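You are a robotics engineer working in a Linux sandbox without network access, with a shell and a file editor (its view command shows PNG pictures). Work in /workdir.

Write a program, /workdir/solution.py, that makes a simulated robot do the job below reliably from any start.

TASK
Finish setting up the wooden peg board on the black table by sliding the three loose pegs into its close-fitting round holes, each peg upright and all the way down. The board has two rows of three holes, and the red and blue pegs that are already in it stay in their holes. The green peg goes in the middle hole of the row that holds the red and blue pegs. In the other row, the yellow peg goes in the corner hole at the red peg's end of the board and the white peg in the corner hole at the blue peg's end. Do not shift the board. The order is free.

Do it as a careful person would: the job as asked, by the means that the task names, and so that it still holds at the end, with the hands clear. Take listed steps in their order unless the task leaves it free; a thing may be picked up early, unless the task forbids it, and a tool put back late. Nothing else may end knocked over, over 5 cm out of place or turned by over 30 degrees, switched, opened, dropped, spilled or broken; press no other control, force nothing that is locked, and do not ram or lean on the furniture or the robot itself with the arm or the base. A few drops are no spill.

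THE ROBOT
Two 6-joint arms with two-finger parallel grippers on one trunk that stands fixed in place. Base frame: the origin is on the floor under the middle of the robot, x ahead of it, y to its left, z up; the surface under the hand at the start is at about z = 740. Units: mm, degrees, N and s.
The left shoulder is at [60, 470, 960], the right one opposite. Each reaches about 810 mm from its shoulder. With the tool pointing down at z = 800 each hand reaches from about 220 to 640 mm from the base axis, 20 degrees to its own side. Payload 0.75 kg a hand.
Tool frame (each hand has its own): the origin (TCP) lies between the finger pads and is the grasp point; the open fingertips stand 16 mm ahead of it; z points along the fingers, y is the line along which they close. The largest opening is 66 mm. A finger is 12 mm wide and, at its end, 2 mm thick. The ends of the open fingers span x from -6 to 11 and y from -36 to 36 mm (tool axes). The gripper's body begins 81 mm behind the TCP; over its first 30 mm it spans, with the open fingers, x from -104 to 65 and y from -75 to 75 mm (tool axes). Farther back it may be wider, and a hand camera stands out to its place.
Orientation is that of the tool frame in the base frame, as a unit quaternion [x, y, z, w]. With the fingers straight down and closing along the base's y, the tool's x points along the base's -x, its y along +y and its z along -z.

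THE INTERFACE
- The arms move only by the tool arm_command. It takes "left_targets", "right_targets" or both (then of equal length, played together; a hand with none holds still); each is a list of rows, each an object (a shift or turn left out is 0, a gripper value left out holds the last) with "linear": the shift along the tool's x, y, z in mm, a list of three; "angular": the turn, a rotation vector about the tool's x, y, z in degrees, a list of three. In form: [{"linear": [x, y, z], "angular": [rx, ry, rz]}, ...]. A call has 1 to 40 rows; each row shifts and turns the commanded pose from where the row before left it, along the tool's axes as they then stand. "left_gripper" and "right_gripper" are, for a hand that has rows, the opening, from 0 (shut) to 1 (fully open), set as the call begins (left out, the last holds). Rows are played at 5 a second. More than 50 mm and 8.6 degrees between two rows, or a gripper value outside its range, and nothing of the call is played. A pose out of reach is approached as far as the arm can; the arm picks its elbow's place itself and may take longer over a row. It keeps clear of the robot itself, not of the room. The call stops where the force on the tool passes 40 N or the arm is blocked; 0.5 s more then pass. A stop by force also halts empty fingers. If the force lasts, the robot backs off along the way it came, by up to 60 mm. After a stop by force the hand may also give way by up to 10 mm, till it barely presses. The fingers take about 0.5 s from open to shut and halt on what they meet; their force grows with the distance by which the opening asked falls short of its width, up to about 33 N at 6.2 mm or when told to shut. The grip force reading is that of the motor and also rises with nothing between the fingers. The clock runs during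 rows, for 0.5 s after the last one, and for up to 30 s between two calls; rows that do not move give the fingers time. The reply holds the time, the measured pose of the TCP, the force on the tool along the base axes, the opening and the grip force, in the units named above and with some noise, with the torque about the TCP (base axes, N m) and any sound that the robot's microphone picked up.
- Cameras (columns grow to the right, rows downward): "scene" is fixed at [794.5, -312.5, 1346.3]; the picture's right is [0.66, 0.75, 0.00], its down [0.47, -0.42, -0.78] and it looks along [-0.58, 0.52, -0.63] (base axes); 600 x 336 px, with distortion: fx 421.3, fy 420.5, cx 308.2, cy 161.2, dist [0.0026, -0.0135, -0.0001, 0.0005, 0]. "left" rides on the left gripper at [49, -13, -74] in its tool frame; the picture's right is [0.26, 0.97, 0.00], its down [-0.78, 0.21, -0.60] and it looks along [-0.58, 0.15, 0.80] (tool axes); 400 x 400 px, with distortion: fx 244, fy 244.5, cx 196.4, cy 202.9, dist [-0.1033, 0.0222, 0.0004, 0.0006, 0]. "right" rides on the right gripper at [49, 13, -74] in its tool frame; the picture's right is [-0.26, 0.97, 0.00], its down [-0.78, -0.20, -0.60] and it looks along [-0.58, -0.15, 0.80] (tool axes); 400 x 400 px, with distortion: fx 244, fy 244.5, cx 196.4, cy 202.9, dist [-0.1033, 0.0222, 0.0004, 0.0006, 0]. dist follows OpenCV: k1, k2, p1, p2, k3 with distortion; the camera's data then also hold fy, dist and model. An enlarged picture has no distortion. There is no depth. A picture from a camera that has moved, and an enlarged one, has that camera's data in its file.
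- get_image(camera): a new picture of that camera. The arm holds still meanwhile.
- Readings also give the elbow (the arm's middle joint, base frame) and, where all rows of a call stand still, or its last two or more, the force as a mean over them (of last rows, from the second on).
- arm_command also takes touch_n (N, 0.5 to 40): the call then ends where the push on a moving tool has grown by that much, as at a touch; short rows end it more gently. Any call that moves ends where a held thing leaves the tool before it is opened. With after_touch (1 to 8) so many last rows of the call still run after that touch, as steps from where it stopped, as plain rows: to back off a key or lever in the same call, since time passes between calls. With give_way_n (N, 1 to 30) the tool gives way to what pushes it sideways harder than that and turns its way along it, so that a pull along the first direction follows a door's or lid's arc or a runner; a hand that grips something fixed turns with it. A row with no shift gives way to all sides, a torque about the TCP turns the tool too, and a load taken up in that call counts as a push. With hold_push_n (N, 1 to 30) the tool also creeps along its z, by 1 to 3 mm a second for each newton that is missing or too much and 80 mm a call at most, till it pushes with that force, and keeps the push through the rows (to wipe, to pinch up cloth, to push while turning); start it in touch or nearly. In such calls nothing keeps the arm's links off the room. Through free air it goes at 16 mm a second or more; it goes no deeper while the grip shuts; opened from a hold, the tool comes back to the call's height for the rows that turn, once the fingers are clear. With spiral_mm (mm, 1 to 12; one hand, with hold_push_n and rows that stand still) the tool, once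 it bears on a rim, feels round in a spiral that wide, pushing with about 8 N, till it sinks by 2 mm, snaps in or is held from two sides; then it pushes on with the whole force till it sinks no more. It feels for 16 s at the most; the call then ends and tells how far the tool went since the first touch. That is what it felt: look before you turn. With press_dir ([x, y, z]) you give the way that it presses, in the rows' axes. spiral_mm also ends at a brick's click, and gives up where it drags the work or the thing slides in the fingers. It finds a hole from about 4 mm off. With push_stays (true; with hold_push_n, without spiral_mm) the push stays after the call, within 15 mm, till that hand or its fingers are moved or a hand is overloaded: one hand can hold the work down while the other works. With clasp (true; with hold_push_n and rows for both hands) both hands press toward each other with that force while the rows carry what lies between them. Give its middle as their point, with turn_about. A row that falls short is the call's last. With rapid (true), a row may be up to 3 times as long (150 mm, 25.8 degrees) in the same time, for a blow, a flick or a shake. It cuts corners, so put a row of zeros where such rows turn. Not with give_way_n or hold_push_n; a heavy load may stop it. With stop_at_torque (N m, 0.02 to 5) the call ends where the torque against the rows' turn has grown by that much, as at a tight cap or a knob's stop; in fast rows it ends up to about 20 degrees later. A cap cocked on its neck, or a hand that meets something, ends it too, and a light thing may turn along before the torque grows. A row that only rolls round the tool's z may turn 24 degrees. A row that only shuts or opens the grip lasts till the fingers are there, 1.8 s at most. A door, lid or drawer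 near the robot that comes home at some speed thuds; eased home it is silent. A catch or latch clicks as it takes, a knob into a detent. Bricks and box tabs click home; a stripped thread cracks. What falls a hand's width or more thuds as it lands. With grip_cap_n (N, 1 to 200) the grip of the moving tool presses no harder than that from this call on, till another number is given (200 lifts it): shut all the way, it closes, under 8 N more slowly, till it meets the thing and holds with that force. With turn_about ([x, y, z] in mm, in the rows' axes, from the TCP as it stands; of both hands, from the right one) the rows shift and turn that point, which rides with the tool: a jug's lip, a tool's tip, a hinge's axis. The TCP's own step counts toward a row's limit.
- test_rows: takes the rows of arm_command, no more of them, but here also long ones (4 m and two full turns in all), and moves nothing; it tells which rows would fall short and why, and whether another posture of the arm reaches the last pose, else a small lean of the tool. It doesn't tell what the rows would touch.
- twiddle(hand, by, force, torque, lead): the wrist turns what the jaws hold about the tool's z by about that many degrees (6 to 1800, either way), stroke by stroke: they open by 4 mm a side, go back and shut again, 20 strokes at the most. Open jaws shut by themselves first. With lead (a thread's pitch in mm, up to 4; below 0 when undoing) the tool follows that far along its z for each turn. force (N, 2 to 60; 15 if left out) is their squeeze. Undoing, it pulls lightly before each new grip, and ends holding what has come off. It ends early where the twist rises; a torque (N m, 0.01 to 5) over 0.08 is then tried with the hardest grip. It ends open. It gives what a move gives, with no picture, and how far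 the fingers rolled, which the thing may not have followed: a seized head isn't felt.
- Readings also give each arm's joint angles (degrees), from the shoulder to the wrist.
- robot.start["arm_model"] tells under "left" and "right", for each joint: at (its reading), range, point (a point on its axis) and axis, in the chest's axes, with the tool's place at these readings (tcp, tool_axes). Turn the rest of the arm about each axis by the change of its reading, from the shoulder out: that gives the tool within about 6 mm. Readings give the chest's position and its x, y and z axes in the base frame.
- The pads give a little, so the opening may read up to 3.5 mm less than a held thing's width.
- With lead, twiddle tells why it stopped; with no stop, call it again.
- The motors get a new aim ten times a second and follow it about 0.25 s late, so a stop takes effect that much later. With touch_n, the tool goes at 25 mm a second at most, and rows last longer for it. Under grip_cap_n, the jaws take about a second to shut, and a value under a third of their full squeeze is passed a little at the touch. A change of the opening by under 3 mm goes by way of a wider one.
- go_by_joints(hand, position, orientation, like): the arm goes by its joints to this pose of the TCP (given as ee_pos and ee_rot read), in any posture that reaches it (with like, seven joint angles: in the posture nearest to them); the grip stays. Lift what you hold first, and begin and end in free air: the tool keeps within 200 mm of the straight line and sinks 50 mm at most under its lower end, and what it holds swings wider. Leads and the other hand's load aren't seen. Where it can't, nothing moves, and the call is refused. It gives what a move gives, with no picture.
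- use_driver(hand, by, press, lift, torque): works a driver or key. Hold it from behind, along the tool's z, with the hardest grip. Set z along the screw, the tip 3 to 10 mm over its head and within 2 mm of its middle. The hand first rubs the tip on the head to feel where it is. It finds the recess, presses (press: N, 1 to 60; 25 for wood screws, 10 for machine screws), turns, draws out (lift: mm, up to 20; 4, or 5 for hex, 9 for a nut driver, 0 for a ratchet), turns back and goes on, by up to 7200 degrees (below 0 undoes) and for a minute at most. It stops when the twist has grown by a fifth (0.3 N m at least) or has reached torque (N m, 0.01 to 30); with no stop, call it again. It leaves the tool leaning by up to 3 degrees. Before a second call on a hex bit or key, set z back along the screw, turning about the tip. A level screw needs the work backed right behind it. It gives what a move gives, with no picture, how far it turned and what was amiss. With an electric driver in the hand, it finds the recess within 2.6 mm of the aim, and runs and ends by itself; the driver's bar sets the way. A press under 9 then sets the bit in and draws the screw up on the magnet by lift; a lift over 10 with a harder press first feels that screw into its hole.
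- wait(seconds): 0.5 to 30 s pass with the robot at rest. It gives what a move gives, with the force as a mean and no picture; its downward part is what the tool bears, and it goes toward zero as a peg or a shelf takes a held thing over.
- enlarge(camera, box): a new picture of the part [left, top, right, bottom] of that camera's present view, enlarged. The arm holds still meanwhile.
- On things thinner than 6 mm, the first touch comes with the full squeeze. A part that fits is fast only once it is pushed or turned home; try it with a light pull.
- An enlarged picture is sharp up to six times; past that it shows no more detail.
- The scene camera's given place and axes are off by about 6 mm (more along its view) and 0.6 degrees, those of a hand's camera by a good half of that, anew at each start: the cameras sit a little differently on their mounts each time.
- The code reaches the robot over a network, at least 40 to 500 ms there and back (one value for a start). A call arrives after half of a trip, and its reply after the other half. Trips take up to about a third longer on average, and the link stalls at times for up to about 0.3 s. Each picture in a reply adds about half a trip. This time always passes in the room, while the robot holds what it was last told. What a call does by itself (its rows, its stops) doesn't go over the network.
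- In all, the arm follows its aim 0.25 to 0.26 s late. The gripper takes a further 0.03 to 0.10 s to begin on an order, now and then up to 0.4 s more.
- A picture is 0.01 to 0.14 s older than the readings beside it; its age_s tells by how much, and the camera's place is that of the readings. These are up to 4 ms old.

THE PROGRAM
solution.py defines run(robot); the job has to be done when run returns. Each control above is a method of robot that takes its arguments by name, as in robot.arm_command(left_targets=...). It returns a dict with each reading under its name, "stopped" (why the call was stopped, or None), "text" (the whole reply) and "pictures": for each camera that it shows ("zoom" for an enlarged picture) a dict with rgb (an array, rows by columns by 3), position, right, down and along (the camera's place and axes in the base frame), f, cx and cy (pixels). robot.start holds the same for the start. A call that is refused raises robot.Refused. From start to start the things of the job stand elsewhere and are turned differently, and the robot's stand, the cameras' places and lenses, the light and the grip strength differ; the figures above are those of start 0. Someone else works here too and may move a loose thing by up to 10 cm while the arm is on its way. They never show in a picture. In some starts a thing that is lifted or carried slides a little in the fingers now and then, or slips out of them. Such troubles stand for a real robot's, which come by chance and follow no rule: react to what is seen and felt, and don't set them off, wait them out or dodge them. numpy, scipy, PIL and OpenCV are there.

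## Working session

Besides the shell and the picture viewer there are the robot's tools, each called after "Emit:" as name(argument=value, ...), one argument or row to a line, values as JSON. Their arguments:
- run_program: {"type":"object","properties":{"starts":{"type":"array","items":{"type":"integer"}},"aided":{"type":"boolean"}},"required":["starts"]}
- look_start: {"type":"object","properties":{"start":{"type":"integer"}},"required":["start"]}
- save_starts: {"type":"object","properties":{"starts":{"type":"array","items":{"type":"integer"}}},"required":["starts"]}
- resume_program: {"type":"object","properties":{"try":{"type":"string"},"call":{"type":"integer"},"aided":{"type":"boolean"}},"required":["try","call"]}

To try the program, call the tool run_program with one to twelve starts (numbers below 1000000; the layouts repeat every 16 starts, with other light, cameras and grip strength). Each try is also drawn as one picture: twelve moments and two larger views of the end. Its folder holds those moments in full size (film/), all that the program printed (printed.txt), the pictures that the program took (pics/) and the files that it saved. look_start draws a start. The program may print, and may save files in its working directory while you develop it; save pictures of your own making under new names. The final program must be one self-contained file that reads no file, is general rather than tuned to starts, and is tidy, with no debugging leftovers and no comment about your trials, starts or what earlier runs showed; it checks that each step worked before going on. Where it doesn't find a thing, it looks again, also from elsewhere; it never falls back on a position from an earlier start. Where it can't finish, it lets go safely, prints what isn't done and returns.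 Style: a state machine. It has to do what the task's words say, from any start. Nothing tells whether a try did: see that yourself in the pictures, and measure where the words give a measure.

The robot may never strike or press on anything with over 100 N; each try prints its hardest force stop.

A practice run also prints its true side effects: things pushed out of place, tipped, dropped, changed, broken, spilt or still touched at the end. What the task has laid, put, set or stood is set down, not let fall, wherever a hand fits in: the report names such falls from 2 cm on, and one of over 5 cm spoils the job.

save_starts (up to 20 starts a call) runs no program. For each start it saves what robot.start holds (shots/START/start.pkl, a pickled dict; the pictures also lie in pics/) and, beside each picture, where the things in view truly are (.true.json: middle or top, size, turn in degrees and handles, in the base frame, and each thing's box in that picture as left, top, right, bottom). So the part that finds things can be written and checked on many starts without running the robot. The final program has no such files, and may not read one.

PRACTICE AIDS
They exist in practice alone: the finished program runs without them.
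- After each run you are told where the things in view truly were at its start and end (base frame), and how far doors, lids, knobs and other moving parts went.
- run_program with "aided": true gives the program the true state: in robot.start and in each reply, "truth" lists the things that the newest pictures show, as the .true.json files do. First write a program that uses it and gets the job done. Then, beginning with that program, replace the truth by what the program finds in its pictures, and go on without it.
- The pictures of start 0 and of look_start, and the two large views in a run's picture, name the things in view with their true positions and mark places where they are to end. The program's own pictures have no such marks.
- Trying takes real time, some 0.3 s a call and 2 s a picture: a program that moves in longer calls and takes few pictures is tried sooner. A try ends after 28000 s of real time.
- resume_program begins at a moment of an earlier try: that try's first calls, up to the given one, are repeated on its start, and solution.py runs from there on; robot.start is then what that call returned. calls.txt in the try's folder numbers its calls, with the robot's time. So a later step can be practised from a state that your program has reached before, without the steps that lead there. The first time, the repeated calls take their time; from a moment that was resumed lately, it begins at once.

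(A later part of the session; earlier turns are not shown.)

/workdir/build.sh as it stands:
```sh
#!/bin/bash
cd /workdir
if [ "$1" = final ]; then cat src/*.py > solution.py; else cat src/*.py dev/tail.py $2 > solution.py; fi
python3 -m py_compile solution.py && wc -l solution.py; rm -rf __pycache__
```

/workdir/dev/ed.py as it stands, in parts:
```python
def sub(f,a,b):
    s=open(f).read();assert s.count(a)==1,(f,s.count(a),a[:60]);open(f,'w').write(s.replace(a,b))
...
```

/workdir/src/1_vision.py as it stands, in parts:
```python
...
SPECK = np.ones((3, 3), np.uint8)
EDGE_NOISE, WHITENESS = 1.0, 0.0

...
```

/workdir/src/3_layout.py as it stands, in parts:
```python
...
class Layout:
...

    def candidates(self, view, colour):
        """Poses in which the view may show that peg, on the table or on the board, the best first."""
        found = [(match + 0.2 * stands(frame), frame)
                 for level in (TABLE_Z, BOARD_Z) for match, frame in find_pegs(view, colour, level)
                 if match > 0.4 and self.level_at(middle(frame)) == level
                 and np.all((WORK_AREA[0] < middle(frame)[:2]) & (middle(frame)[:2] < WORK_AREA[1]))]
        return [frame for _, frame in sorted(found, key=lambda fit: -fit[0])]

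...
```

```bash
cd /workdir && cat src/4_job.py && cat dev/tail.py
```

```text
# ---------------------------------------------------------------- the job

class Job:
    """The state machine. Each state does one step, checks it and returns the next state."""

    def __init__(self, robot):
        self.robot = robot
        self.arms = [Arm(robot, side) for side in ("left", "right")]
        self.layout = Layout()
        self.scene_error = np.zeros(3)
        self.mirages, self.spots = [], []
        self.surveys, self.approaches, self.decisions = 0, dict.fromkeys(LOOSE, 0), 0
        self.arm, self.inspector, self.peg_seen, self.board_seen = self.arms[0], None, False, False
        self.colour, self.grip, self.planned_grip = None, None, None
        self.taking, self.origin, self.putting, self.spot = None, None, None, None

    def run(self):
        state, mishaps = self.survey, 0
        for _ in range(MOST_STATES):
            try:
                state = state()
            except Interrupted as reason:
                print(f"A move was cut short: {reason}")
                state, mishaps = self.recover, mishaps + 1
            if state is None or mishaps > MOST_MISHAPS:
                break
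        self.finish()

    def finish(self):
        """Let go of what is still held, get the hands clear and tell what is not done."""
        steps = [self.put_back, self.set_down, self.release] if self.gripping() else []
        for step in [*steps, self.park_all]:
            try:
                step()
            except Interrupted as reason:
                print(f"A move was cut short: {reason}")
        for colour in self.layout.missing():
            print(f"Not done: the {colour} peg is not in its hole.")

    # ------------------------------------------------------------ states

    def survey(self):
        """With the arms out of the way, find the board and the loose pegs."""
        self.surveys += 1
        if self.surveys > MOST_SURVEYS:
            return None
        self.park_all()
        layout = self.layout
        layout.loose, board, self.inspector = {}, None, None
        for view in self.overviews():
            board = board or find_board(view, layout.seated)
            layout.board = board or layout.board
            self.note_pegs(view, [colour for colour in layout.missing() if colour not in layout.loose])
            if board and len(layout.loose) == len(layout.missing()):
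                break
        return self.survey if layout.board is None else self.choose

    def choose(self):
        """Take the next peg for which there is a way, once that arm has inspected the board."""
        layout = self.layout
        wanted = [colour for colour in layout.missing() if self.approaches[colour] < MOST_APPROACHES]
        for colour in sorted((colour for colour in wanted if colour in layout.loose), key=layout.in_order):
            frame = layout.loose[colour]
            blocked = layout.in_order(colour) and not layout.has_room(layout.board.mouth(colour), colour)
            plan = not blocked and (self.direct_plan(colour, frame) or self.relay_plan(colour, frame))
            if plan:
                self.colour, (_, self.arm, self.grip, self.taking) = colour, plan
                return self.approach if self.arm is self.inspector else self.inspect
        if self.inspector is None:
            self.arm = max(self.arms, key=lambda arm: arm.chain.spare_reach(self.board_lookout(arm)))
            return self.inspect
        return self.survey if wanted else None

    def inspect(self):
        """Measure the board from above, see which pegs are home and renew the places of the others."""
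        arm, layout = self.arm, self.layout
        self.park_all(but=arm)
        self.withdraw(arm)
        arm.set_opening(FULL_OPENING)
        arm.travel(self.board_lookout(arm))
        view = arm.look()
        if not self.see_board(view):
            return self.survey
        found = {(colour, hole): peg_in_hole(view, layout.board, hole, colour, layout.seated)
                 for colour, hole in itertools.product(LOOSE, HOLE_OF) if hole not in FIXED}
        found = {pair: frame for pair, frame in found.items() if frame is not None}
        home = [colour for (colour, hole), frame in found.items() if hole == colour and layout.sunk(frame) > HOME_DEPTH]
        self.inspector, layout.seated = arm, [*FIXED, *home]
        layout.loose = {colour: frame for colour, frame in layout.loose.items() if colour not in home}
        if layout.missing():
            self.check_scene()
            self.note_pegs(view, [colour for colour in layout.missing() if colour not in layout.loose])
        layout.loose.update({colour: frame for (colour, hole), frame in found.items() if not {colour, hole} & {*home}})
        return self.choose

    def approach(self):
        """Come down on the peg along the fingers, looking at it on the way."""
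        arm, colour = self.arm, self.colour
        self.approaches[colour] += 1
        arm.set_opening(PICK_OPENING)
        for back, allowed in ((115, 35), (50, 10), (0, 5)):
            goal = self.taking @ pose(position=-back * UP)
            arm.travel(goal, stride=25 if back > 50 else 12)
            expected = self.taking @ self.grip
            frame = self.see_peg(arm.look(), expected)
            if frame is None:
                self.mirages.append((colour, middle(expected)))
                return self.survey
            self.layout.loose[colour] = frame
            if norm(middle(frame) - middle(expected)) > allowed or angle_between(frame[:3, 2], expected[:3, 2]) > 20:
                self.withdraw(arm)
                return self.choose
            self.taking = self.holding(frame, self.taking)
        return self.grasp

    def grasp(self):
        arm, layout = self.arm, self.layout
        arm.settle(self.taking, PINCH, across=1.2, height=3.0)
        self.grip = inv(arm.tool) @ layout.loose[self.colour]
        self.grip[1, 3] -= middle(self.grip)[1]
        self.taking, self.decisions = arm.tool, 0
        self.origin = layout.loose.pop(self.colour)
        arm.squeeze = LIGHT_GRIP if layout.sunk(self.origin) else FIRM_GRIP
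        arm.set_opening(0)
        place = middle(self.origin)
        if not self.gripping():
            return self.recover
        if layout.level_at(place) == TABLE_Z:
            self.spots.append(np.append(place[:2], TABLE_Z))
        return self.lift

    def lift(self):
        """Raise the peg clear of the board's top, and see how it sits in the fingers."""
        rise = CARRY_Z + PEG_RADIUS * (not stands(self.peg())) - self.peg()[2, 3]
        if rise > 4:
            self.arm.slide(rise * UP, self.grip[:3, 3])
        self.arm.squeeze = FIRM_GRIP
        return self.decide if self.watch() else self.recover

    def decide(self):
        """Held as it is, the peg goes into its hole, or else on to the table to be taken anew, or else back."""
        layout, colour = self.layout, self.colour
        self.decisions += 1
        self.planned_grip, self.spot, self.putting = self.grip, None, None
        if self.decisions <= 6 and angle_between(self.grip[:3, 2], -UP) < LEANS[-1] + 8:
            self.putting = self.into_hole(self.arm, colour, self.grip)[1]
        if self.putting is None and self.decisions <= 9:
            _, self.spot, self.putting = self.best_spot(self.arm, colour, self.grip, self.free_spots(colour))
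        if self.putting is None:
            return self.put_back
        return self.carry if stands(self.peg()) else self.turn_up

    def turn_up(self):
        """High above the other things, bring a peg that lay upright."""
        arm, centre = self.arm, middle(self.grip)
        arm.travel(shifted(arm.tool, (TURNING_Z - middle(self.peg())[2]) * UP), centre, stride=12)
        place = self.layout.board.mouth(self.colour) if self.spot is None else self.spot
        arm.travel(placing(self.putting[:3, :3], centre, np.append(place[:2], TURNING_Z)), centre, stride=12)
        return self.decide if self.watch() else self.recover

    def carry(self):
        """Take the peg to its place leg by leg, low over the table and round the other pegs."""
        arm = self.arm
        for _ in range(12):
            foot, here = self.grip[:3, 3], self.peg()[:3, 3]
            place = np.append((self.layout.board.mouth(self.colour) if self.spot is None else self.spot)[:2], CARRY_Z)
            final = self.holding(pose(position=place), self.putting)
            if norm((place - here)[:2]) < 8 and norm(difference(final, arm.tool)[3:]) < 8:
                if self.spot is None:
                    return self.align
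                self.putting = self.holding(pose(position=self.spot), arm.tool)
                return self.set_down
            way = self.layout.route(np.append(here[:2], CARRY_Z), place, self.colour)
            legs = norm(np.diff(way, axis=0), axis=1) + 0.01
            length = min(legs[0], 90.0)
            turning = turn(difference(final, arm.tool)[3:] * length / legs.sum())
            corner = way[0] + (way[1] - way[0]) * length / legs[0]
            arm.travel(placing(turning @ arm.tool[:3, :3], foot, corner), foot, stride=12)
            if not self.watch():
                return self.recover
            if self.has_slid():
                break
        return self.lift

    def align(self):
        """Bring the peg's foot on to the shoulder's arc into the hole, till the camera finds no more to correct.
        From here on the grip is light, so that the peg yields and not the board."""
        arm = self.arm
        arm.squeeze = LIGHT_GRIP
        for attempt in range(5):
            arc = arm.arc(self.grip[:3, 3])
            hover = self.layout.board.mouth(self.colour) + np.append((HOVER_GAP - CROSSING_GAP) * arc, HOVER_GAP)
            arm.settle(self.holding(pose(position=hover), arm.tool), self.grip[:3, 3], 0.5, 3.5, arc)
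            if not self.watch():
                return self.recover
            way = self.way_to_hole()
            miss = norm(way[:2] - (way[2] + CROSSING_GAP) * arc)
            if self.has_slid() or miss > 12 or not (self.peg_seen and self.board_seen):
                break
            if miss < 0.6 + 0.1 * attempt and angle_between(self.peg()[:3, 2], UP) < 2.8:
                return self.enter
        return self.lift

    def enter(self):
        """Dip the peg's foot into the hole, and see whether it went in or stands on the rim."""
        for _ in range(3):
            if self.way_to_hole()[2] < ENTRY_DEPTH - 1.8:
                self.arm.dip(ENTRY_DEPTH - self.way_to_hole()[2], self.grip[:3, 3])
        self.planned_grip = self.grip
        if not self.watch():
            return self.recover
        return self.insert if self.entered() else self.lift

    def insert(self):
        """Slide the peg down to the bottom of its hole."""
        foot = self.planned_grip[:3, 3]
        for _ in range(3):
            sideways = self.layout.board.mouth(self.colour) - apply(self.arm.tool, foot)
            self.arm.slide(np.append(sideways[:2], self.way_to_hole()[2] - HOLE_DEPTH), foot)
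            if not self.watch():
                return self.recover
            if not self.entered():
                break
            if self.way_to_hole()[2] > HOME_DEPTH:
                self.layout.seated.append(self.colour)
                return self.release
        return self.lift

    def put_back(self):
        """Bring the peg over the place that it was taken from."""
        self.arm.travel(shifted(self.arm.tool, max(FREE_Z - self.arm.tool[2, 3], 0) * UP), stride=12)
        self.putting = self.holding(self.origin, self.taking)
        self.arm.travel(shifted(self.putting, (FREE_Z - self.putting[2, 3]) * UP), stride=12)
        return self.set_down

    def set_down(self):
        """Lower the peg till it is on the table."""
        foot = self.grip[:3, 3]
        self.arm.settle(shifted(self.putting, 12 * UP), foot, across=4.0, height=4.0)
        if not self.watch():
            return self.recover
        for _ in range(4):
            gap = apply(self.peg(), PEG)[:, 2].min() - self.layout.level_at(middle(self.peg()))
            if gap < 1.5 or self.arm.slide(-max(gap, 3.5) * UP, foot) < 1:
                break
        self.layout.loose[self.colour] = resting(self.peg())
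        return self.release

    def release(self):
        self.arm.squeeze = FIRM_GRIP
        self.arm.set_opening(max(PLACE_OPENING, self.arm.opening + 12))
        self.withdraw(self.arm)
        return self.inspect

    def recover(self):
        """After a mishap: go on with a peg that is still held, or else let go and look anew."""
        if self.gripping():
            return self.lift
        return self.survey if self.layout.board is None else self.release

    # ------------------------------------------------------------ moving and holding

    def withdraw(self, arm):
        height = FREE_Z - arm.tool[2, 3]
        if height > 12:
            arm.travel(shifted(arm.tool, height * UP), stride=12)

    def park_all(self, but=None):
        for arm in self.arms:
            place = arm.chain.shoulder * [0, 0.96, 0] + [330, 0, 1000]
            if arm is not but and norm(arm.tool[:3, 3] - place) > 40:
                self.withdraw(arm)
                arm.travel(pose(tool_rotation(0, 0), place))

    def board_lookout(self, arm):
        centre = self.layout.board.frame[:3, 3]
        for lean in range(5, 50, 5):
            tool = placing(tool_rotation(bearing(centre - arm.chain.shoulder), lean), np.array([-14, 0, 185]), centre)
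            if arm.chain.spare_reach(tool) > 30:
                break
        return tool

    def gripping(self):
        return 13 < self.arm.opening < 23

    def peg(self):
        return self.arm.tool @ self.grip

    def way_to_hole(self):
        """From the held peg's foot to the middle of its hole's rim."""
        return self.layout.board.mouth(self.colour) - self.peg()[:3, 3]

    def entered(self):
        return self.peg_seen and self.way_to_hole()[2] > 4

    def has_slid(self):
        change = difference(self.grip, self.planned_grip)
        return norm(change[:3]) > 7 or angle_between(self.grip[:3, 2], self.planned_grip[:3, 2]) > 8

    def holding(self, frame, like):
        """The tool pose, turned as little as can be from `like`, that has the gripped peg at `frame`."""
        rotation = turn_onto(like[:3, :3] @ self.grip[:3, 2], frame[:3, 2]) @ like[:3, :3]
        return placing(rotation, self.grip[:3, 3], frame[:3, 3])

    # ------------------------------------------------------------ planning

    def into_hole(self, arm, colour, grip):
        """(cost, tool pose) to have a peg in its hole with that grip."""
        layout = self.layout
        if not layout.has_room(layout.board.mouth(colour), colour):
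            return np.inf, None
        return layout.best_tool(arm.chain, colour, layout.board.seat(colour), grip, PLACE_OPENING)

    def direct_plan(self, colour, frame):
        """(cost, arm, grip, tool pose) to take a standing peg so that it can go straight into its hole."""
        plans = []
        for arm, lean in itertools.product(self.arms, LEANS if stands(frame) else ()):
            grip = grip_at(lean)
            cost, tool = self.layout.best_tool(arm.chain, colour, frame, grip, PICK_OPENING)
            if tool is not None:
                cost = 0.5 * cost + self.into_hole(arm, colour, grip)[0] + 0.25 * lean + 2 * (arm is not self.inspector)
                plans.append((cost, arm, grip, tool))
        return cheapest(plans)

    def relay_plan(self, colour, frame):
        """(cost, arm, grip, tool pose) to take a peg so that it can be stood in a better place."""
        spots, plans = self.free_spots(colour, middle(frame)), []
        ends = [frame] if stands(frame) else [frame, other_way_up(frame)]
        for arm, end, lean in itertools.product(self.arms, ends, (15, 30, 45, 55) if stands(frame) else (55, 65)):
            grip = grip_at(lean)
            cost, tool = self.layout.best_tool(arm.chain, colour, end, grip, PICK_OPENING)
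            if tool is not None:
                plans.append((cost + self.best_spot(arm, colour, grip, spots)[0] + 0.1 * lean, arm, grip, tool))
        return cheapest(plans)

    def free_spots(self, colour, *more):
        """Places on the table where pegs have been, and from which this one could be taken again."""
        layout = self.layout
        spots = [np.append(place[:2], TABLE_Z) for place in (*self.spots, *more)]
        spots = [spot for spot in spots if layout.board.distance(spot) > 20 and layout.has_room(spot, colour)]
        return [spot for spot in spots if self.direct_plan(colour, pose(position=spot))] or spots

    def best_spot(self, arm, colour, grip, spots):
        """(cost, place, tool pose) to stand a peg on one of the spots with that grip."""
        options = [(np.inf, None, None)]
        for rank, spot in enumerate(spots):
            cost, tool = self.layout.best_tool(arm.chain, colour, pose(position=spot), grip, PICK_OPENING)
            options.append((cost + 2 * rank + 0.1 * max(0, 60 - self.layout.board.distance(spot)), spot, tool))
        return min(options, key=lambda option: option[0])

    # ------------------------------------------------------------ looking

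    def scene(self):
        view = View(self.robot.get_image(camera="scene")["pictures"]["scene"])
        view.camera = shifted(view.camera, -self.scene_error)
        return view

    def overviews(self):
        """The scene camera's view, then the hand cameras' from several places."""
        yield self.scene()
        for arm in self.arms:
            self.park_all(but=arm)
            side = np.sign(arm.chain.shoulder[1])
            for x, y in ((290, 260), (290, 20), (470, 120), (470, 300)):
                arm.travel(pose(tool_rotation(0, 0), [x, side * y, 980]))
                yield arm.look()

    def note_pegs(self, view, colours):
        for colour in colours:
            for frame in self.layout.candidates(view, colour):
                if sum(name == colour and norm(place - middle(frame)) < 30 for name, place in self.mirages) < 2:
                    self.layout.loose[colour] = frame
                    break

    def check_scene(self):
        """Learn the scene camera's error from the measured board, and renew the loose pegs' places."""
        view = self.scene()
        board = find_board(view, self.layout.seated)
        if board is not None:
            error = (board.frame - self.layout.board.frame)[:3, 3] * [1, 1, 0]
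            self.scene_error += error
            view.camera = shifted(view.camera, -error)
        self.note_pegs(view, self.layout.missing())

    def board_guesses(self, view, others, fresh):
        """Where the board may be in a hand's view, and how far that may be off."""
        layout = self.layout
        if fresh:
            yield layout.board, (2.0, 0.5)
        board, match = match_board(view, layout.board, layout.seated, others, reach=12.0 if fresh else 36.0)
        if match > 0.4:
            yield board, (6.0, 3.0)
        board = find_board(view, layout.seated)
        if board is not None:
            yield board, (6.0, 3.0)

    def see_board(self, view, others=(), fresh=False):
        """Measure the board in a hand's view. Tells whether it was there."""
        best, best_agreement = None, 0.65
        for guess, doubt in self.board_guesses(view, others, fresh):
            board, agreement = fit_board(view, guess, self.layout.seated, others, doubt)
            if agreement > best_agreement and angle_between(board.frame[:3, 2], UP) < 10:
                best, best_agreement = board, agreement
            if best_agreement > 0.82:
                break
        if best is not None:
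            self.layout.board = best.moved(self.arm.level(view, best.frame, BOARD_Z))
        return best is not None

    def see_peg(self, view, expected):
        """The pose of the chosen peg in a hand's view, or None."""
        layout, fits = self.layout, []
        others = [apply(frame, PEG) for frame in layout.pegs(but=self.colour)]
        for guess in [expected, *layout.candidates(view, self.colour)[:4]]:
            fits.append(fit_peg(view, self.colour, guess, around(view, guess, 6.0), (5.0, 2.0),
                                in_front(view, others, guess), layout.sunk(guess)))
            if fits[-1][1] > 0.85:
                break
        frame, agreement = max(fits, key=lambda fit: fit[1])
        if agreement < 0.5:
            return None
        if layout.sunk(frame):
            return frame
        return resting(other_way_up(frame) if frame[:3, 2] @ expected[:3, 2] < 0 and not stands(frame) else frame)

    def watch(self):
        """Measure the peg in the fingers, and the board if it is in view. Tells whether the peg is there."""
        if not self.gripping():
            return False
        view = self.arm.look()
        peg = view.tool @ self.grip
        cases = ((in_fingers(view, peg, 1.6, 3.5), self.layout.sunk(peg)), (in_fingers(view, peg, 24, 42), 0.0))
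        fits = [fit_peg(view, self.colour, peg, trials, (1.5, 3.0), (), sunk) for trials, sunk in cases]
        frame, agreement = max(fits, key=lambda fit: fit[1])
        self.peg_seen = agreement > 0.45
        if self.peg_seen:
            self.grip = inv(view.tool) @ frame
        near = self.layout.board.distance(peg[:3, 3]) < 80
        self.board_seen = near and self.see_board(view, [apply(view.tool @ self.grip, PEG)], fresh=True)
        return self.gripping()


def cheapest(plans):
    return min((plan for plan in plans if plan[0] < np.inf), key=lambda plan: plan[0], default=None)


def run(robot):
    Job(robot).run()


# ======== development hooks
import pickle as _pk, time as _tm, traceback as _tb
np.set_printoptions(suppress=True, linewidth=220, precision=1)
_LOG = []; _T = [0.0]; _CUR = [None]; _LINES = []
def _say(*a):
    _LINES.append(f"[{_T[0]:.0f}] " + " ".join(str(x) for x in a))
def _vd(v):
    if not hasattr(v, "_id"):
        v._id = len(_LOG); _LOG.append(("view", dict(rgb=v.rgb, focal=v.focal, centre=v.centre, dist=v.distortion, camera=v.camera.copy(), tool=None if v.tool is None else v.tool.copy(), opening=v.opening)))
    return v._id
def _plain(x):
    if isinstance(x, Board): return ("Board", x.frame.copy(), x.red_side)
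    if isinstance(x, (list, tuple)): return [_plain(y) for y in x]
    return x.copy() if isinstance(x, np.ndarray) else x
def _wrapf(name, fmt):
    f = globals()[name]
    def g(view, *a, **k):
        i = _vd(view); cam = view.camera.copy(); pa = _plain([None if isinstance(x, np.ndarray) and x.ndim == 3 else x for x in a]); r = f(view, *a, **k)
        _LOG.append((name, dict(view=i, camera=cam, args=pa, kw=k, res=_plain(r), state=_CUR[0], t=_T[0])))
        _say("   ", name, f"v{i}", fmt(a, r)); return r
    globals()[name] = g
_wrapf("fit_peg", lambda a, r: f"{a[0]} {r[0][:3,3]} d{r[0][:3,3]-a[1][:3,3]} ax{np.degrees(r[0][:2,2])} ag {r[1]:.2f}")
_wrapf("fit_board", lambda a, r: f"{r[0].frame[:3,3]} n{np.degrees(r[0].frame[:2,2])} yaw {bearing(r[0].frame[:3,0]):.1f} ag {r[1]:.2f}")
_wrapf("find_board", lambda a, r: None if r is None else r.frame[:3, 3])
def _wraps(name):
    f = getattr(Job, name)
    def g(self):
        _CUR[0] = name
        _say(name, self.colour, self.arm and self.arm.side, "" if self.arm is None else f"tcp {self.arm.tool[:3,3]} w {self.arm.opening}", "" if self.grip is None else f"grip {self.grip[:3,3]} {angle_between(self.grip[:3,2],-UP):.1f}")
        if name in ("enter", "insert", "release") and self.spot is None and self.gripping():
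            peg = self.arm.tool @ self.grip
            _say("    foot-mouth", peg[:3, 3] - self.layout.board.mouth(self.colour), "tilt", np.degrees(peg[:2, 2]))
            for extra in _EXTRA: extra(self, name)
        if name == "choose": _say("    loose", {c: (middle(f).round().tolist(), "up" if stands(f) else "LYING") for c, f in self.layout.loose.items()}, self.layout.seated[2:])
        if len(_STATES) > 250: raise RuntimeError("DEV STATE LIMIT")
        _STATES.append(name); return f(self)
    g.__name__ = name; setattr(Job, name, g)
_STATES = []; _EXTRA = []
for _n in [n for n in "survey inspect choose approach grasp lift decide carry align enter insert set_down release recover finish turn_up put_back sweep".split() if hasattr(Job, n)]: _wraps(_n)
def _wrapa(name):
    f = getattr(Arm, name)
    def g(self, goal, point=ORIGIN, *a, **k):
        p0 = apply(self.tool, point); u = heading(bearing(p0 - self.chain.shoulder)); B = np.array([u, np.cross(UP, u), UP]); q0 = self.joints
        r = f(self, goal, point, *a, **k); p1 = apply(self.tool, point)
        want = p0 + goal if name == "slide" else p0 + np.append(goal, 0) if name == "trim" else apply(goal, point)
        ang = "" if name != "travel" else difference(goal, self.tool)[3:]
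        _say("      ~", name, "want", B @ (want - p0), "err", B @ (p1 - want), ang, "b", " ".join("%.1f" % x for x in self.bias), "tr %.2f" % self.trail[1], "F%.0f" % norm(_LOG[-1][1].get("rep", {}).get(self.side + "_ft_force", [0])))
        _LOG.append(("move", dict(name=name, state=_CUR[0], want=B @ (want - p0), err=B @ (p1 - want), dq=self.joints - q0, lead=self.aim - self.joints)))
        return r
    setattr(Arm, name, g)
for _n in ("travel", "trim", "slide"): _wrapa(_n)
class _Robot:
    def __init__(s, r): s._r = r; s.start = r.start; s.Refused = r.Refused; s.n = 0; s.np = 0; s.t0 = _tm.time()
    def __getattr__(s, name):
        f = getattr(s._r, name)
        def g(**k):
            s.n += 1
            if s.n > 700 or _tm.time() - s.t0 > 700: raise RuntimeError("DEV LIMIT")
            try: rep = f(**k)
            except s.Refused as e:
                _say("REFUSED", s.n, e); _LOG.append(("refused", dict(kw=k))); raise
            _T[0] = rep.get("t", _T[0]); s.np += bool(rep.get("pictures"))
            _LOG.append(("call", dict(name=name, kw=k, n=s.n, state=_CUR[0], rep={a: b for a, b in rep.items() if a not in ("pictures",)})))
            if rep.get("stopped"): _say("STOPPED", s.n, rep["stopped"])
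            return rep
        return g
_run = run
def run(robot):
    r = _Robot(robot); t0 = _tm.time(); _LOG.append(('start', robot.start))
    try: _run(r)
    except Exception: print(_tb.format_exc()[-1500:])
    _pk.dump(_LOG, open("log.pkl", "wb")); open("trace.txt", "w").write("\n".join(_LINES) + "\n")
    short = dict(survey="S", inspect="i", choose="", approach="A", grasp="G", lift="L", carry="c", align="a", enter="e", insert="I", set_down="D", release="R ", recover="!!", finish="F", decide="", turn_up="T", put_back="P")
    print("".join(short.get(x, x) for x in _STATES), f"| calls {r.n} pics {r.np} t {_T[0]:.0f} real {_tm.time()-t0:.0f}")
```

```bash
cd /workdir && cat dev/t_scene.py dev/t_white.py dev/q5.py dev/rp3.py dev/lib.py dev/ed.py; ls runs runs/014* ; ls shots | tr '\n' ' '
```

```text
exec(open('/workdir/dev/lib.py').read())
for s in sorted(int(x.split('/')[-1]) for x in glob.glob('/workdir/shots/*')):
    d=pickle.load(open(f'/workdir/shots/{s}/start.pkl','rb'));t0=time.time()
    th=json.load(open(f'/workdir/shots/{s}/pics/000_scene.true.json'))['things']
    pegs=np.array([t['centre'] for t in th if t['name']=='wooden peg']);B=np.array([t['centre'] for t in th if t['name']=='peg board'][0])
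    v=View(d['pictures']['scene']);L=Layout();b=L.board=find_board(v,FIXED)
    if b is None: print(s,'NO BOARD');continue
    e=b.frame[:2,3]-B[:2];out=f'{s:2d} m{match_board(v,b,FIXED,reach=4)[1]:.2f}';bad=0
    for c in LOOSE:
        f=L.candidates(v,c)
        if not f: out+=f' | {c} NONE';bad=1;continue
        m=middle(f[0]);ee=norm(pegs[:,:2]-m[:2]+e,axis=1).min()
        iou=max(x[0] for x in find_pegs(v,c) if norm(middle(x[1])-m)<20)
        far=sum(norm(middle(x)-m)>60 for x in f)
        out+=f' | {c[0]} {iou:.2f} e{ee:.0f} {"up" if stands(f[0]) else "LY"} o{far}'
        bad|=ee>12 or not stands(f[0]) or far>0 or iou<.7
    if bad:print(out)
exec(open('/workdir/dev/rp3.py').read())
def rate(v,tag,truth,tol):
    T=[];Jk=[];t0=time.time()
    fs=[(m,f) for m,f in find_pegs(v,'white') if m>.4 and np.all((WORK_AREA[0]<middle(f)[:2])&(middle(f)[:2]<WORK_AREA[1]))]
    for m,f in fs:
        sh=v.cover([apply(f,PEG)]);w=np.percentile(v.lightness[sh],95)
        (T if norm(truth-middle(f)[:2],axis=1).min()<tol else Jk).append((m,w,stands(f),middle(f)[:2].round()))
    s=lambda x:'%.2f w%.1f %s'%(x[0],x[1],'up' if x[2] else 'ly')
    Jb=[j for j in Jk if j[1]>2.4]
    print(tag,'T',s(T[0]) if T else '-','J',s(Jk[0]) if Jk else '-','JB',(s(Jb[0]),Jb[0][3]) if Jb else '-','%.1fs'%(time.time()-t0))
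if sys.argv[1]=='s':
  for s in range(0,36):
    d=pickle.load(open(f'/workdir/shots/{s}/start.pkl','rb'))
    th=json.load(open(f'/workdir/shots/{s}/pics/000_scene.true.json'))['things']
    rate(View(d['pictures']['scene']),s,np.array([t['centre'][:2] for t in th if t['name']=='wooden peg']),45)
else:
  log=load('014_start12')
  for i,(k,e) in enumerate(log):
    if k=='view' and i>150: rate(mkview(e),f"{i} {'S' if e['tool'] is None else 'H'}",np.array([[367,-173.]]),45)
exec(open('/workdir/dev/rp3.py').read())
ims=[];_f=fit_peg;last=[0]
def fit_peg(*a):
    r=_f(*a);last[0]=r;return r
for run_ in sys.argv[1:]:
  log=load(run_);seen=set()
  for e in [e for k,e in log if k=='fit_board' and e['state']=='inspect' and e['res'][1]>.65][:6]:
    if e['view'] in seen: continue
    seen.add(e['view'])
    v=mkview(log[e['view']][1],e['camera']);b=Board(*e['res'][0][1:]);filled=e['args'][1];o=''
    T=pose(position=UP*766)@inv(b.frame);v.camera=T@v.camera;v.tool=T@v.tool;b=b.moved(T@b.frame);ov=[]
    for colour in LOOSE:
      for hole in HOLE_OF:
        if hole in FIXED: continue
        last[0]=None;fr=peg_in_hole(v,b,hole,colour,filled)
        if last[0] is not None:
            f,ag=last[0];o+=f' | {colour[0]}{"" if hole==colour else "@"+hole} {"NO" if fr is None else ""} d{766-f[2,3]:.0f} t{angle_between(f[:3,2],UP):.0f} {ag:.2f}'
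            ov.append((apply(f,peg_edges(v,f,20)[0]),(255,0,255)))
    if o: print(run_[1:],e['view'],''.join(c[0] for c in filled[2:]),o)
    c=np.clip(v.project(b.frame[:3,3]).astype(int),100,300);ims.append(overlay(v,ov,(c[0]-100,c[1]-100,c[0]+100,c[1]+100),2))
save(ims[-8:],4)
exec(open('/workdir/dev/lib.py').read())
def load(run):
    log=pickle.load(open(f'/workdir/runs/{run}/log.pkl','rb'))
    return log
def mkview(d,camera=None):
    cam=d['camera'] if camera is None else camera
    v=View(dict(rgb=d['rgb'],f=d['focal'][0],fy=d['focal'][1],cx=d['centre'][0],cy=d['centre'][1],dist=d['dist'],right=cam[:3,0],down=cam[:3,1],along=cam[:3,2],position=cam[:3,3]))
    v.tool,v.opening=d['tool'],d['opening'];return v
import os;os.environ['OMP_NUM_THREADS']='1';os.environ['OPENBLAS_NUM_THREADS']='1'
import glob,pickle,json,time,sys
exec(''.join(open(f).read() for f in sorted(glob.glob('/workdir/src/*.py'))))
np.set_printoptions(suppress=True,linewidth=200,precision=2)
def overlay(v,pts_list,box,k=4,gain=1.0,gamma=1.0):
    l,t,r,b=box;im=(255*np.clip(v.rgb[t:b,l:r]/255.*gain,0,1)**gamma).astype(np.uint8);im=cv2.resize(im,None,fx=k,fy=k,interpolation=cv2.INTER_CUBIC)
    for pts,col in pts_list:
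        for p in v.project(pts): cv2.circle(im,tuple(np.round(((p-[l,t]+.5)*k-.5)*8).astype(int)),7,col,-1,cv2.LINE_AA,3)
    return im
def save(ims,cols=99,f='/workdir/dev/b.png'):
    ims=list(ims);cols=min(cols,len(ims));ims+=[ims[0]*0]*(-len(ims)%cols)
    cv2.imwrite(f,np.vstack([np.hstack(ims[i:i+cols]) for i in range(0,len(ims),cols)])[...,::-1])
def sub(f,a,b):
    s=open(f).read();assert s.count(a)==1,(f,s.count(a),a[:60]);open(f,'w').write(s.replace(a,b))
def between(f,a,b,new):
    s=open(f).read();i=s.index(a);j=s.index(b,i) if b else len(s);open(f,'w').write(s[:i]+new+s[j:])
H,V,A,L,J=['/workdir/src/'+n for n in ('0_head.py','1_vision.py','2_arm.py','3_layout.py','4_job.py')]
runs:
002_start0
003_start0
005_start0
006_start0
007_start0
008_start0
009_start1
009_start2
009_start3
010_start2
010_start3
010_start4
010_start5
011_start3
011_start4
012_start3
012_start4
012_start6
012_start7
013_start6
013_start7
013_start8
013_start9
014_start10
014_start11
014_start12
014_start8

runs/014_start10:
calls.txt
film
film.png
log.pkl
pics
printed.txt
solution.py
trace.txt

runs/014_start11:
calls.txt
film
film.png
log.pkl
pics
printed.txt
solution.py
trace.txt

runs/014_start12:
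calls.txt
film
film.png
log.pkl
pics
printed.txt
solution.py
trace.txt

runs/014_start8:
calls.txt
film
film.png
log.pkl
pics
printed.txt
solution.py
trace.txt
0 1 10 11 12 13 14 15 16 17 18 19 2 20 21 22 23 24 25 26 27 28 29 3 30 31 32 33 34 35 4 5 6 7 8 9 
```

```bash
cd /workdir && python3 - <<'E'
exec(open('dev/ed.py').read())
sub(V,"EDGE_NOISE, WHITENESS = 1.0, 0.0","EDGE_NOISE, WHITENESS = 1.0, 2.7")
sub(L,"def candidates(self, view, colour):","def candidates(self, view, colour, least=0.4):")
sub(L,"if match > 0.4 and self.level_at","if match > least and self.level_at")
sub(J,"for frame in self.layout.candidates(view, colour):\n                if sum","for frame in self.layout.candidates(view, colour, max(0.66 - 0.06 * self.surveys, 0.4)):\n                if sum")
E
sed -i 's/f=L.candidates(v,c)/f=L.candidates(v,c,.6)/' dev/t_scene.py; python3 dev/t_scene.py; python3 dev/q5.py 013_start6 013_start8 014_start10 014_start11 014_start12
```

```text
 1 m0.88 | g 0.90 e3 up o0 | w 0.66 e6 up o0 | y 0.91 e2 up o0
19 m0.86 | g 0.69 e10 up o0 | w 0.81 e9 up o2 | y 0.94 e2 up o0
32 m0.89 | g 0.87 e1 up o0 | w 0.90 e1 up o1 | y 0.71 e6 up o0
13_start6 147 g  | g  d20 t1 0.57
13_start6 227 gw  | g  d20 t0 0.61 | w  d20 t2 0.89
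13_start6 238 gw  | g  d21 t1 0.68 | w  d20 t2 0.86 | y@green NO d20 t0 0.13
13_start6 314 gwy  | g  d20 t1 0.65 | w  d20 t1 0.77 | y@green NO d20 t1 0.21 | y  d21 t3 0.94
13_start8 111 g  | g  d7 t15 0.64
13_start8 204 gw  | g  d8 t14 0.67 | w  d20 t1 0.83
13_start8 326 gwy  | g  d7 t14 0.60 | w  d20 t1 0.80 | y  d21 t1 0.82
14_start10 98 g  | g  d21 t1 0.76 | y@green NO d20 t0 0.20
14_start10 317 gw  | g  d21 t0 0.67 | w  d21 t3 0.96 | y@green NO d5 t20 0.13
14_start10 331 gw  | g  d21 t0 0.73 | w  d20 t2 0.77 | y@green NO d20 t1 0.34
14_start10 413 gwy  | g  d20 t0 0.67 | w  d20 t1 0.70 | y@green NO d5 t20 0.22 | y  d21 t4 0.89
14_start11 12   | w@green NO d20 t2 0.39 | w@yellow NO d20 t0 0.30 | w@spare NO d5 t20 0.36 | w NO d8 t13 0.29
14_start11 120 g  | g  d20 t0 0.68 | w@yellow NO d5 t22 0.14 | w@spare NO d5 t22 0.29 | w NO d7 t15 0.31
14_start11 198 gw  | g  d20 t0 0.65 | w@yellow NO d4 t22 0.13 | w@spare NO d5 t20 0.33 | w  d20 t0 0.88
14_start11 213 gw  | g  d20 t1 0.70 | w  d21 t1 0.66
14_start11 296 gwy  | g  d20 t3 0.73 | w  d21 t1 0.51 | y  d20 t1 0.63
14_start12 17   | w@yellow NO d6 t17 0.05
14_start12 97 g  | g  d20 t1 0.67 | w@yellow NO d6 t18 0.13
14_start12 110 g  | g  d20 t1 0.70
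14_start12 203 gy  | g  d20 t0 0.75 | y  d21 t1 0.70
14_start12 222 gy  | g  d21 t1 0.62 | y  d21 t1 0.90
14_start12 249 gy  | g  d21 t1 0.65 | y  d21 t1 0.94
```

```bash
cd /workdir && ./build.sh dev
```

```text
1451 solution.py
```

Emit:
run_program(
  starts=[12,13,14,15],
)

```text
start 12: the program ran to its end; ended at 206 s after 101 calls; force stops 0; side effects: none; picture: runs/015_start12/film.png
truly, at the start (base frame, mm): wooden peg middle [517.0, -56.0, 770.0], turned 146.0 degrees; back middle hole top [404.0, 42.0, 746.0], turned -90.0 degrees; wooden peg middle [400.0, 172.0, 770.0], turned -90.0 degrees; front left hole top [356.0, 90.0, 746.0], turned -90.0 degrees; wooden peg middle [367.0, -173.0, 770.0], turned 144.0 degrees; front right hole top [356.0, -6.0, 746.0], turned -90.0 degrees; wooden peg middle [404.0, 90.0, 776.0], turned -90.0 degrees; wooden peg middle [404.0, -6.0, 776.0], turned -90.0 degrees; peg board middle [380.0, 42.0, 753.0], turned -90.0 degrees; tumbler middle [645.0, 80.0, 786.0], turned -90.0 degrees
truly, at the end (base frame, mm): wooden peg middle [404.0, 42.0, 776.0], turned -176.0 degrees; back middle hole top [404.0, 42.0, 746.0], turned -90.0 degrees; wooden peg middle [357.0, 90.0, 776.0], turned -100.0 degrees; front left hole top [356.0, 90.0, 746.0], turned -90.0 degrees; wooden peg middle [356.0, -6.0, 776.0], turned 154.0 degrees; front right hole top [356.0, -6.0, 746.0], turned -90.0 degrees; foam ball middle [676.0, -451.0, 772.0], turned -87.0 degrees; wooden peg middle [404.0, 90.0, 776.0], turned -90.0 degrees
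SiAGLcaeIR iAGLcaeIR iiAGLcaeIR iF | calls 101 pics 37 t 206 real 172

start 13: the program ran to its end; ended at 210 s after 105 calls; force stops 0; side effects: none; picture: runs/015_start13/film.png
truly, at the start (base frame, mm): wooden peg middle [563.0, -216.0, 770.0], turned -75.0 degrees; back middle hole top [440.0, -50.0, 746.0], turned -90.0 degrees; wooden peg middle [436.0, 80.0, 770.0], turned -90.0 degrees; front left hole top [392.0, -2.0, 746.0], turned -90.0 degrees; wooden peg middle [388.0, -295.0, 770.0], turned -84.0 degrees; front right hole top [392.0, -98.0, 746.0], turned -90.0 degrees; wooden peg middle [440.0, -2.0, 776.0], turned -90.0 degrees; peg board middle [416.0, -50.0, 753.0], turned -90.0 degrees; wooden peg middle [440.0, -98.0, 776.0], turned -90.0 degrees; foam ball middle [676.0, -501.0, 772.0], turned -87.0 degrees; tumbler middle [645.0, 30.0, 786.0], turned -90.0 degrees; second target rod middle [752.0, -496.0, 774.0], turned to 0.0 degrees (shut 0.0, open 8.0)
truly, at the end (base frame, mm): wooden peg middle [440.0, -50.0, 776.0], turned -52.0 degrees; back middle hole top [440.0, -50.0, 746.0], turned -90.0 degrees; wooden peg middle [392.0, -2.0, 776.0], turned -91.0 degrees; front left hole top [392.0, -2.0, 746.0], turned -90.0 degrees; wooden peg middle [392.0, -98.0, 776.0], turned -65.0 degrees; front right hole top [392.0, -98.0, 746.0], turned -90.0 degrees; foam ball middle [676.0, -501.0, 772.0], turned -87.0 degrees; wooden peg middle [440.0, -98.0, 776.0], turned -90.0 degrees
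truly, parts that move: second target rod turns from 0 (shut) to 8 (open) degrees: 0 at the start, 0 to 0 on the way, 0 at the end; first target rod turns from 0 (shut) to 8 (open) degrees: -0 at the start, -0 to -0 on the way, -0 at the end
SiAGLcaeIR iAGLcaeIR iiAGLcaeIR iF | calls 105 pics 38 t 210 real 179

start 14: the program ran to its end; ended at 274 s after 126 calls; force stops 0; side effects: none; picture: runs/015_start14/film.png
truly, at the start (base frame, mm): wooden peg middle [511.0, -33.0, 770.0], turned 154.0 degrees; back middle hole top [385.0, 50.0, 746.0], turned -90.0 degrees; wooden peg middle [381.0, 180.0, 770.0], turned -90.0 degrees; front left hole top [337.0, 98.0, 746.0], turned -90.0 degrees; wooden peg middle [328.0, -84.0, 770.0], turned -139.0 degrees; front right hole top [337.0, 2.0, 746.0], turned -90.0 degrees; wooden peg middle [385.0, 98.0, 776.0], turned -90.0 degrees; wooden peg middle [385.0, 2.0, 776.0], turned -90.0 degrees; peg board middle [361.0, 50.0, 753.0], turned -90.0 degrees; tumbler middle [595.0, 130.0, 786.0], turned -90.0 degrees; lid middle [730.0, 130.0, 900.0], turned -60.0 degrees; travel mug middle [730.0, 130.0, 816.0], turned -60.0 degrees
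truly, at the end (base frame, mm): wooden peg middle [385.0, 50.0, 776.0], turned -177.0 degrees; back middle hole top [385.0, 50.0, 746.0], turned -90.0 degrees; wooden peg middle [337.0, 97.0, 776.0], turned -105.0 degrees; front left hole top [337.0, 98.0, 746.0], turned -90.0 degrees; wooden peg middle [337.0, 2.0, 776.0], turned -143.0 degrees; front right hole top [337.0, 2.0, 746.0], turned -90.0 degrees; foam ball middle [626.0, -401.0, 772.0], turned -87.0 degrees; wooden peg middle [385.0, 98.0, 776.0], turned -90.0 degrees; foam ball middle [658.0, -592.0, 773.0], turned -75.0 degrees; second target rod middle [702.0, -396.0, 774.0], turned to 0.0 degrees (shut 0.0, open 8.0)
truly, parts that move: second target rod turns from 0 (shut) to 8 (open) degrees: 0 at the start, 0 to 0 on the way, 0 at the end; first target rod turns from 0 (shut) to 8 (open) degrees: -0 at the start, -0 to -0 on the way, -0 at the end
SiAGLcaeIR iAGLcaeIR iiAGLcaeIR iF | calls 126 pics 40 t 273 real 222

start 15: the program ran to its end; ended at 433 s after 207 calls; force stops 0; side effects: none; picture: runs/015_start15/film.png
truly, at the start (base frame, mm): wooden peg middle [394.0, -145.0, 770.0], turned 55.0 degrees; back middle hole top [304.0, 5.0, 746.0], turned -90.0 degrees; wooden peg middle [300.0, 135.0, 770.0], turned -90.0 degrees; front left hole top [256.0, 53.0, 746.0], turned -90.0 degrees; wooden peg middle [245.0, -136.0, 770.0], turned 62.0 degrees; front right hole top [256.0, -43.0, 746.0], turned -90.0 degrees; wooden peg middle [304.0, 53.0, 776.0], turned -90.0 degrees; wooden peg middle [304.0, -43.0, 776.0], turned -90.0 degrees; peg board middle [280.0, 5.0, 753.0], turned -90.0 degrees; tumbler middle [545.0, 30.0, 786.0], turned -90.0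 degrees; lid middle [680.0, 30.0, 900.0], turned -60.0 degrees; travel mug middle [680.0, 30.0, 816.0], turned -60.0 degrees; foam ball middle [576.0, -501.0, 772.0], turned -87.0 degrees
truly, at the end (base frame, mm): wooden peg middle [304.0, 5.0, 776.0], turned 79.0 degrees; back middle hole top [304.0, 5.0, 746.0], turned -90.0 degrees; wooden peg middle [255.0, 52.0, 776.0], turned -134.0 degrees; front left hole top [255.0, 53.0, 746.0], turned -90.0 degrees; wooden peg middle [256.0, -44.0, 776.0], turned 105.0 degrees; front right hole top [256.0, -43.0, 746.0], turned -90.0 degrees; foam ball middle [576.0, -501.0, 772.0], turned -87.0 degrees; second target rod middle [652.0, -496.0, 774.0], turned to 0.0 degrees (shut 0.0, open 8.0); foam ball middle [608.0, -692.0, 773.0], turned -75.0 degrees
truly, parts that move: second target rod turns from 0 (shut) to 8 (open) degrees: 0 at the start, 0 to 0 on the way, 0 at the end
SiAGLcaeIR iAGLcaeLcaeLcaLcaLcaLcaLcDR iAGLcaeIR iiAGLcaeIR iF | calls 207 pics 74 t 433 real 377
```

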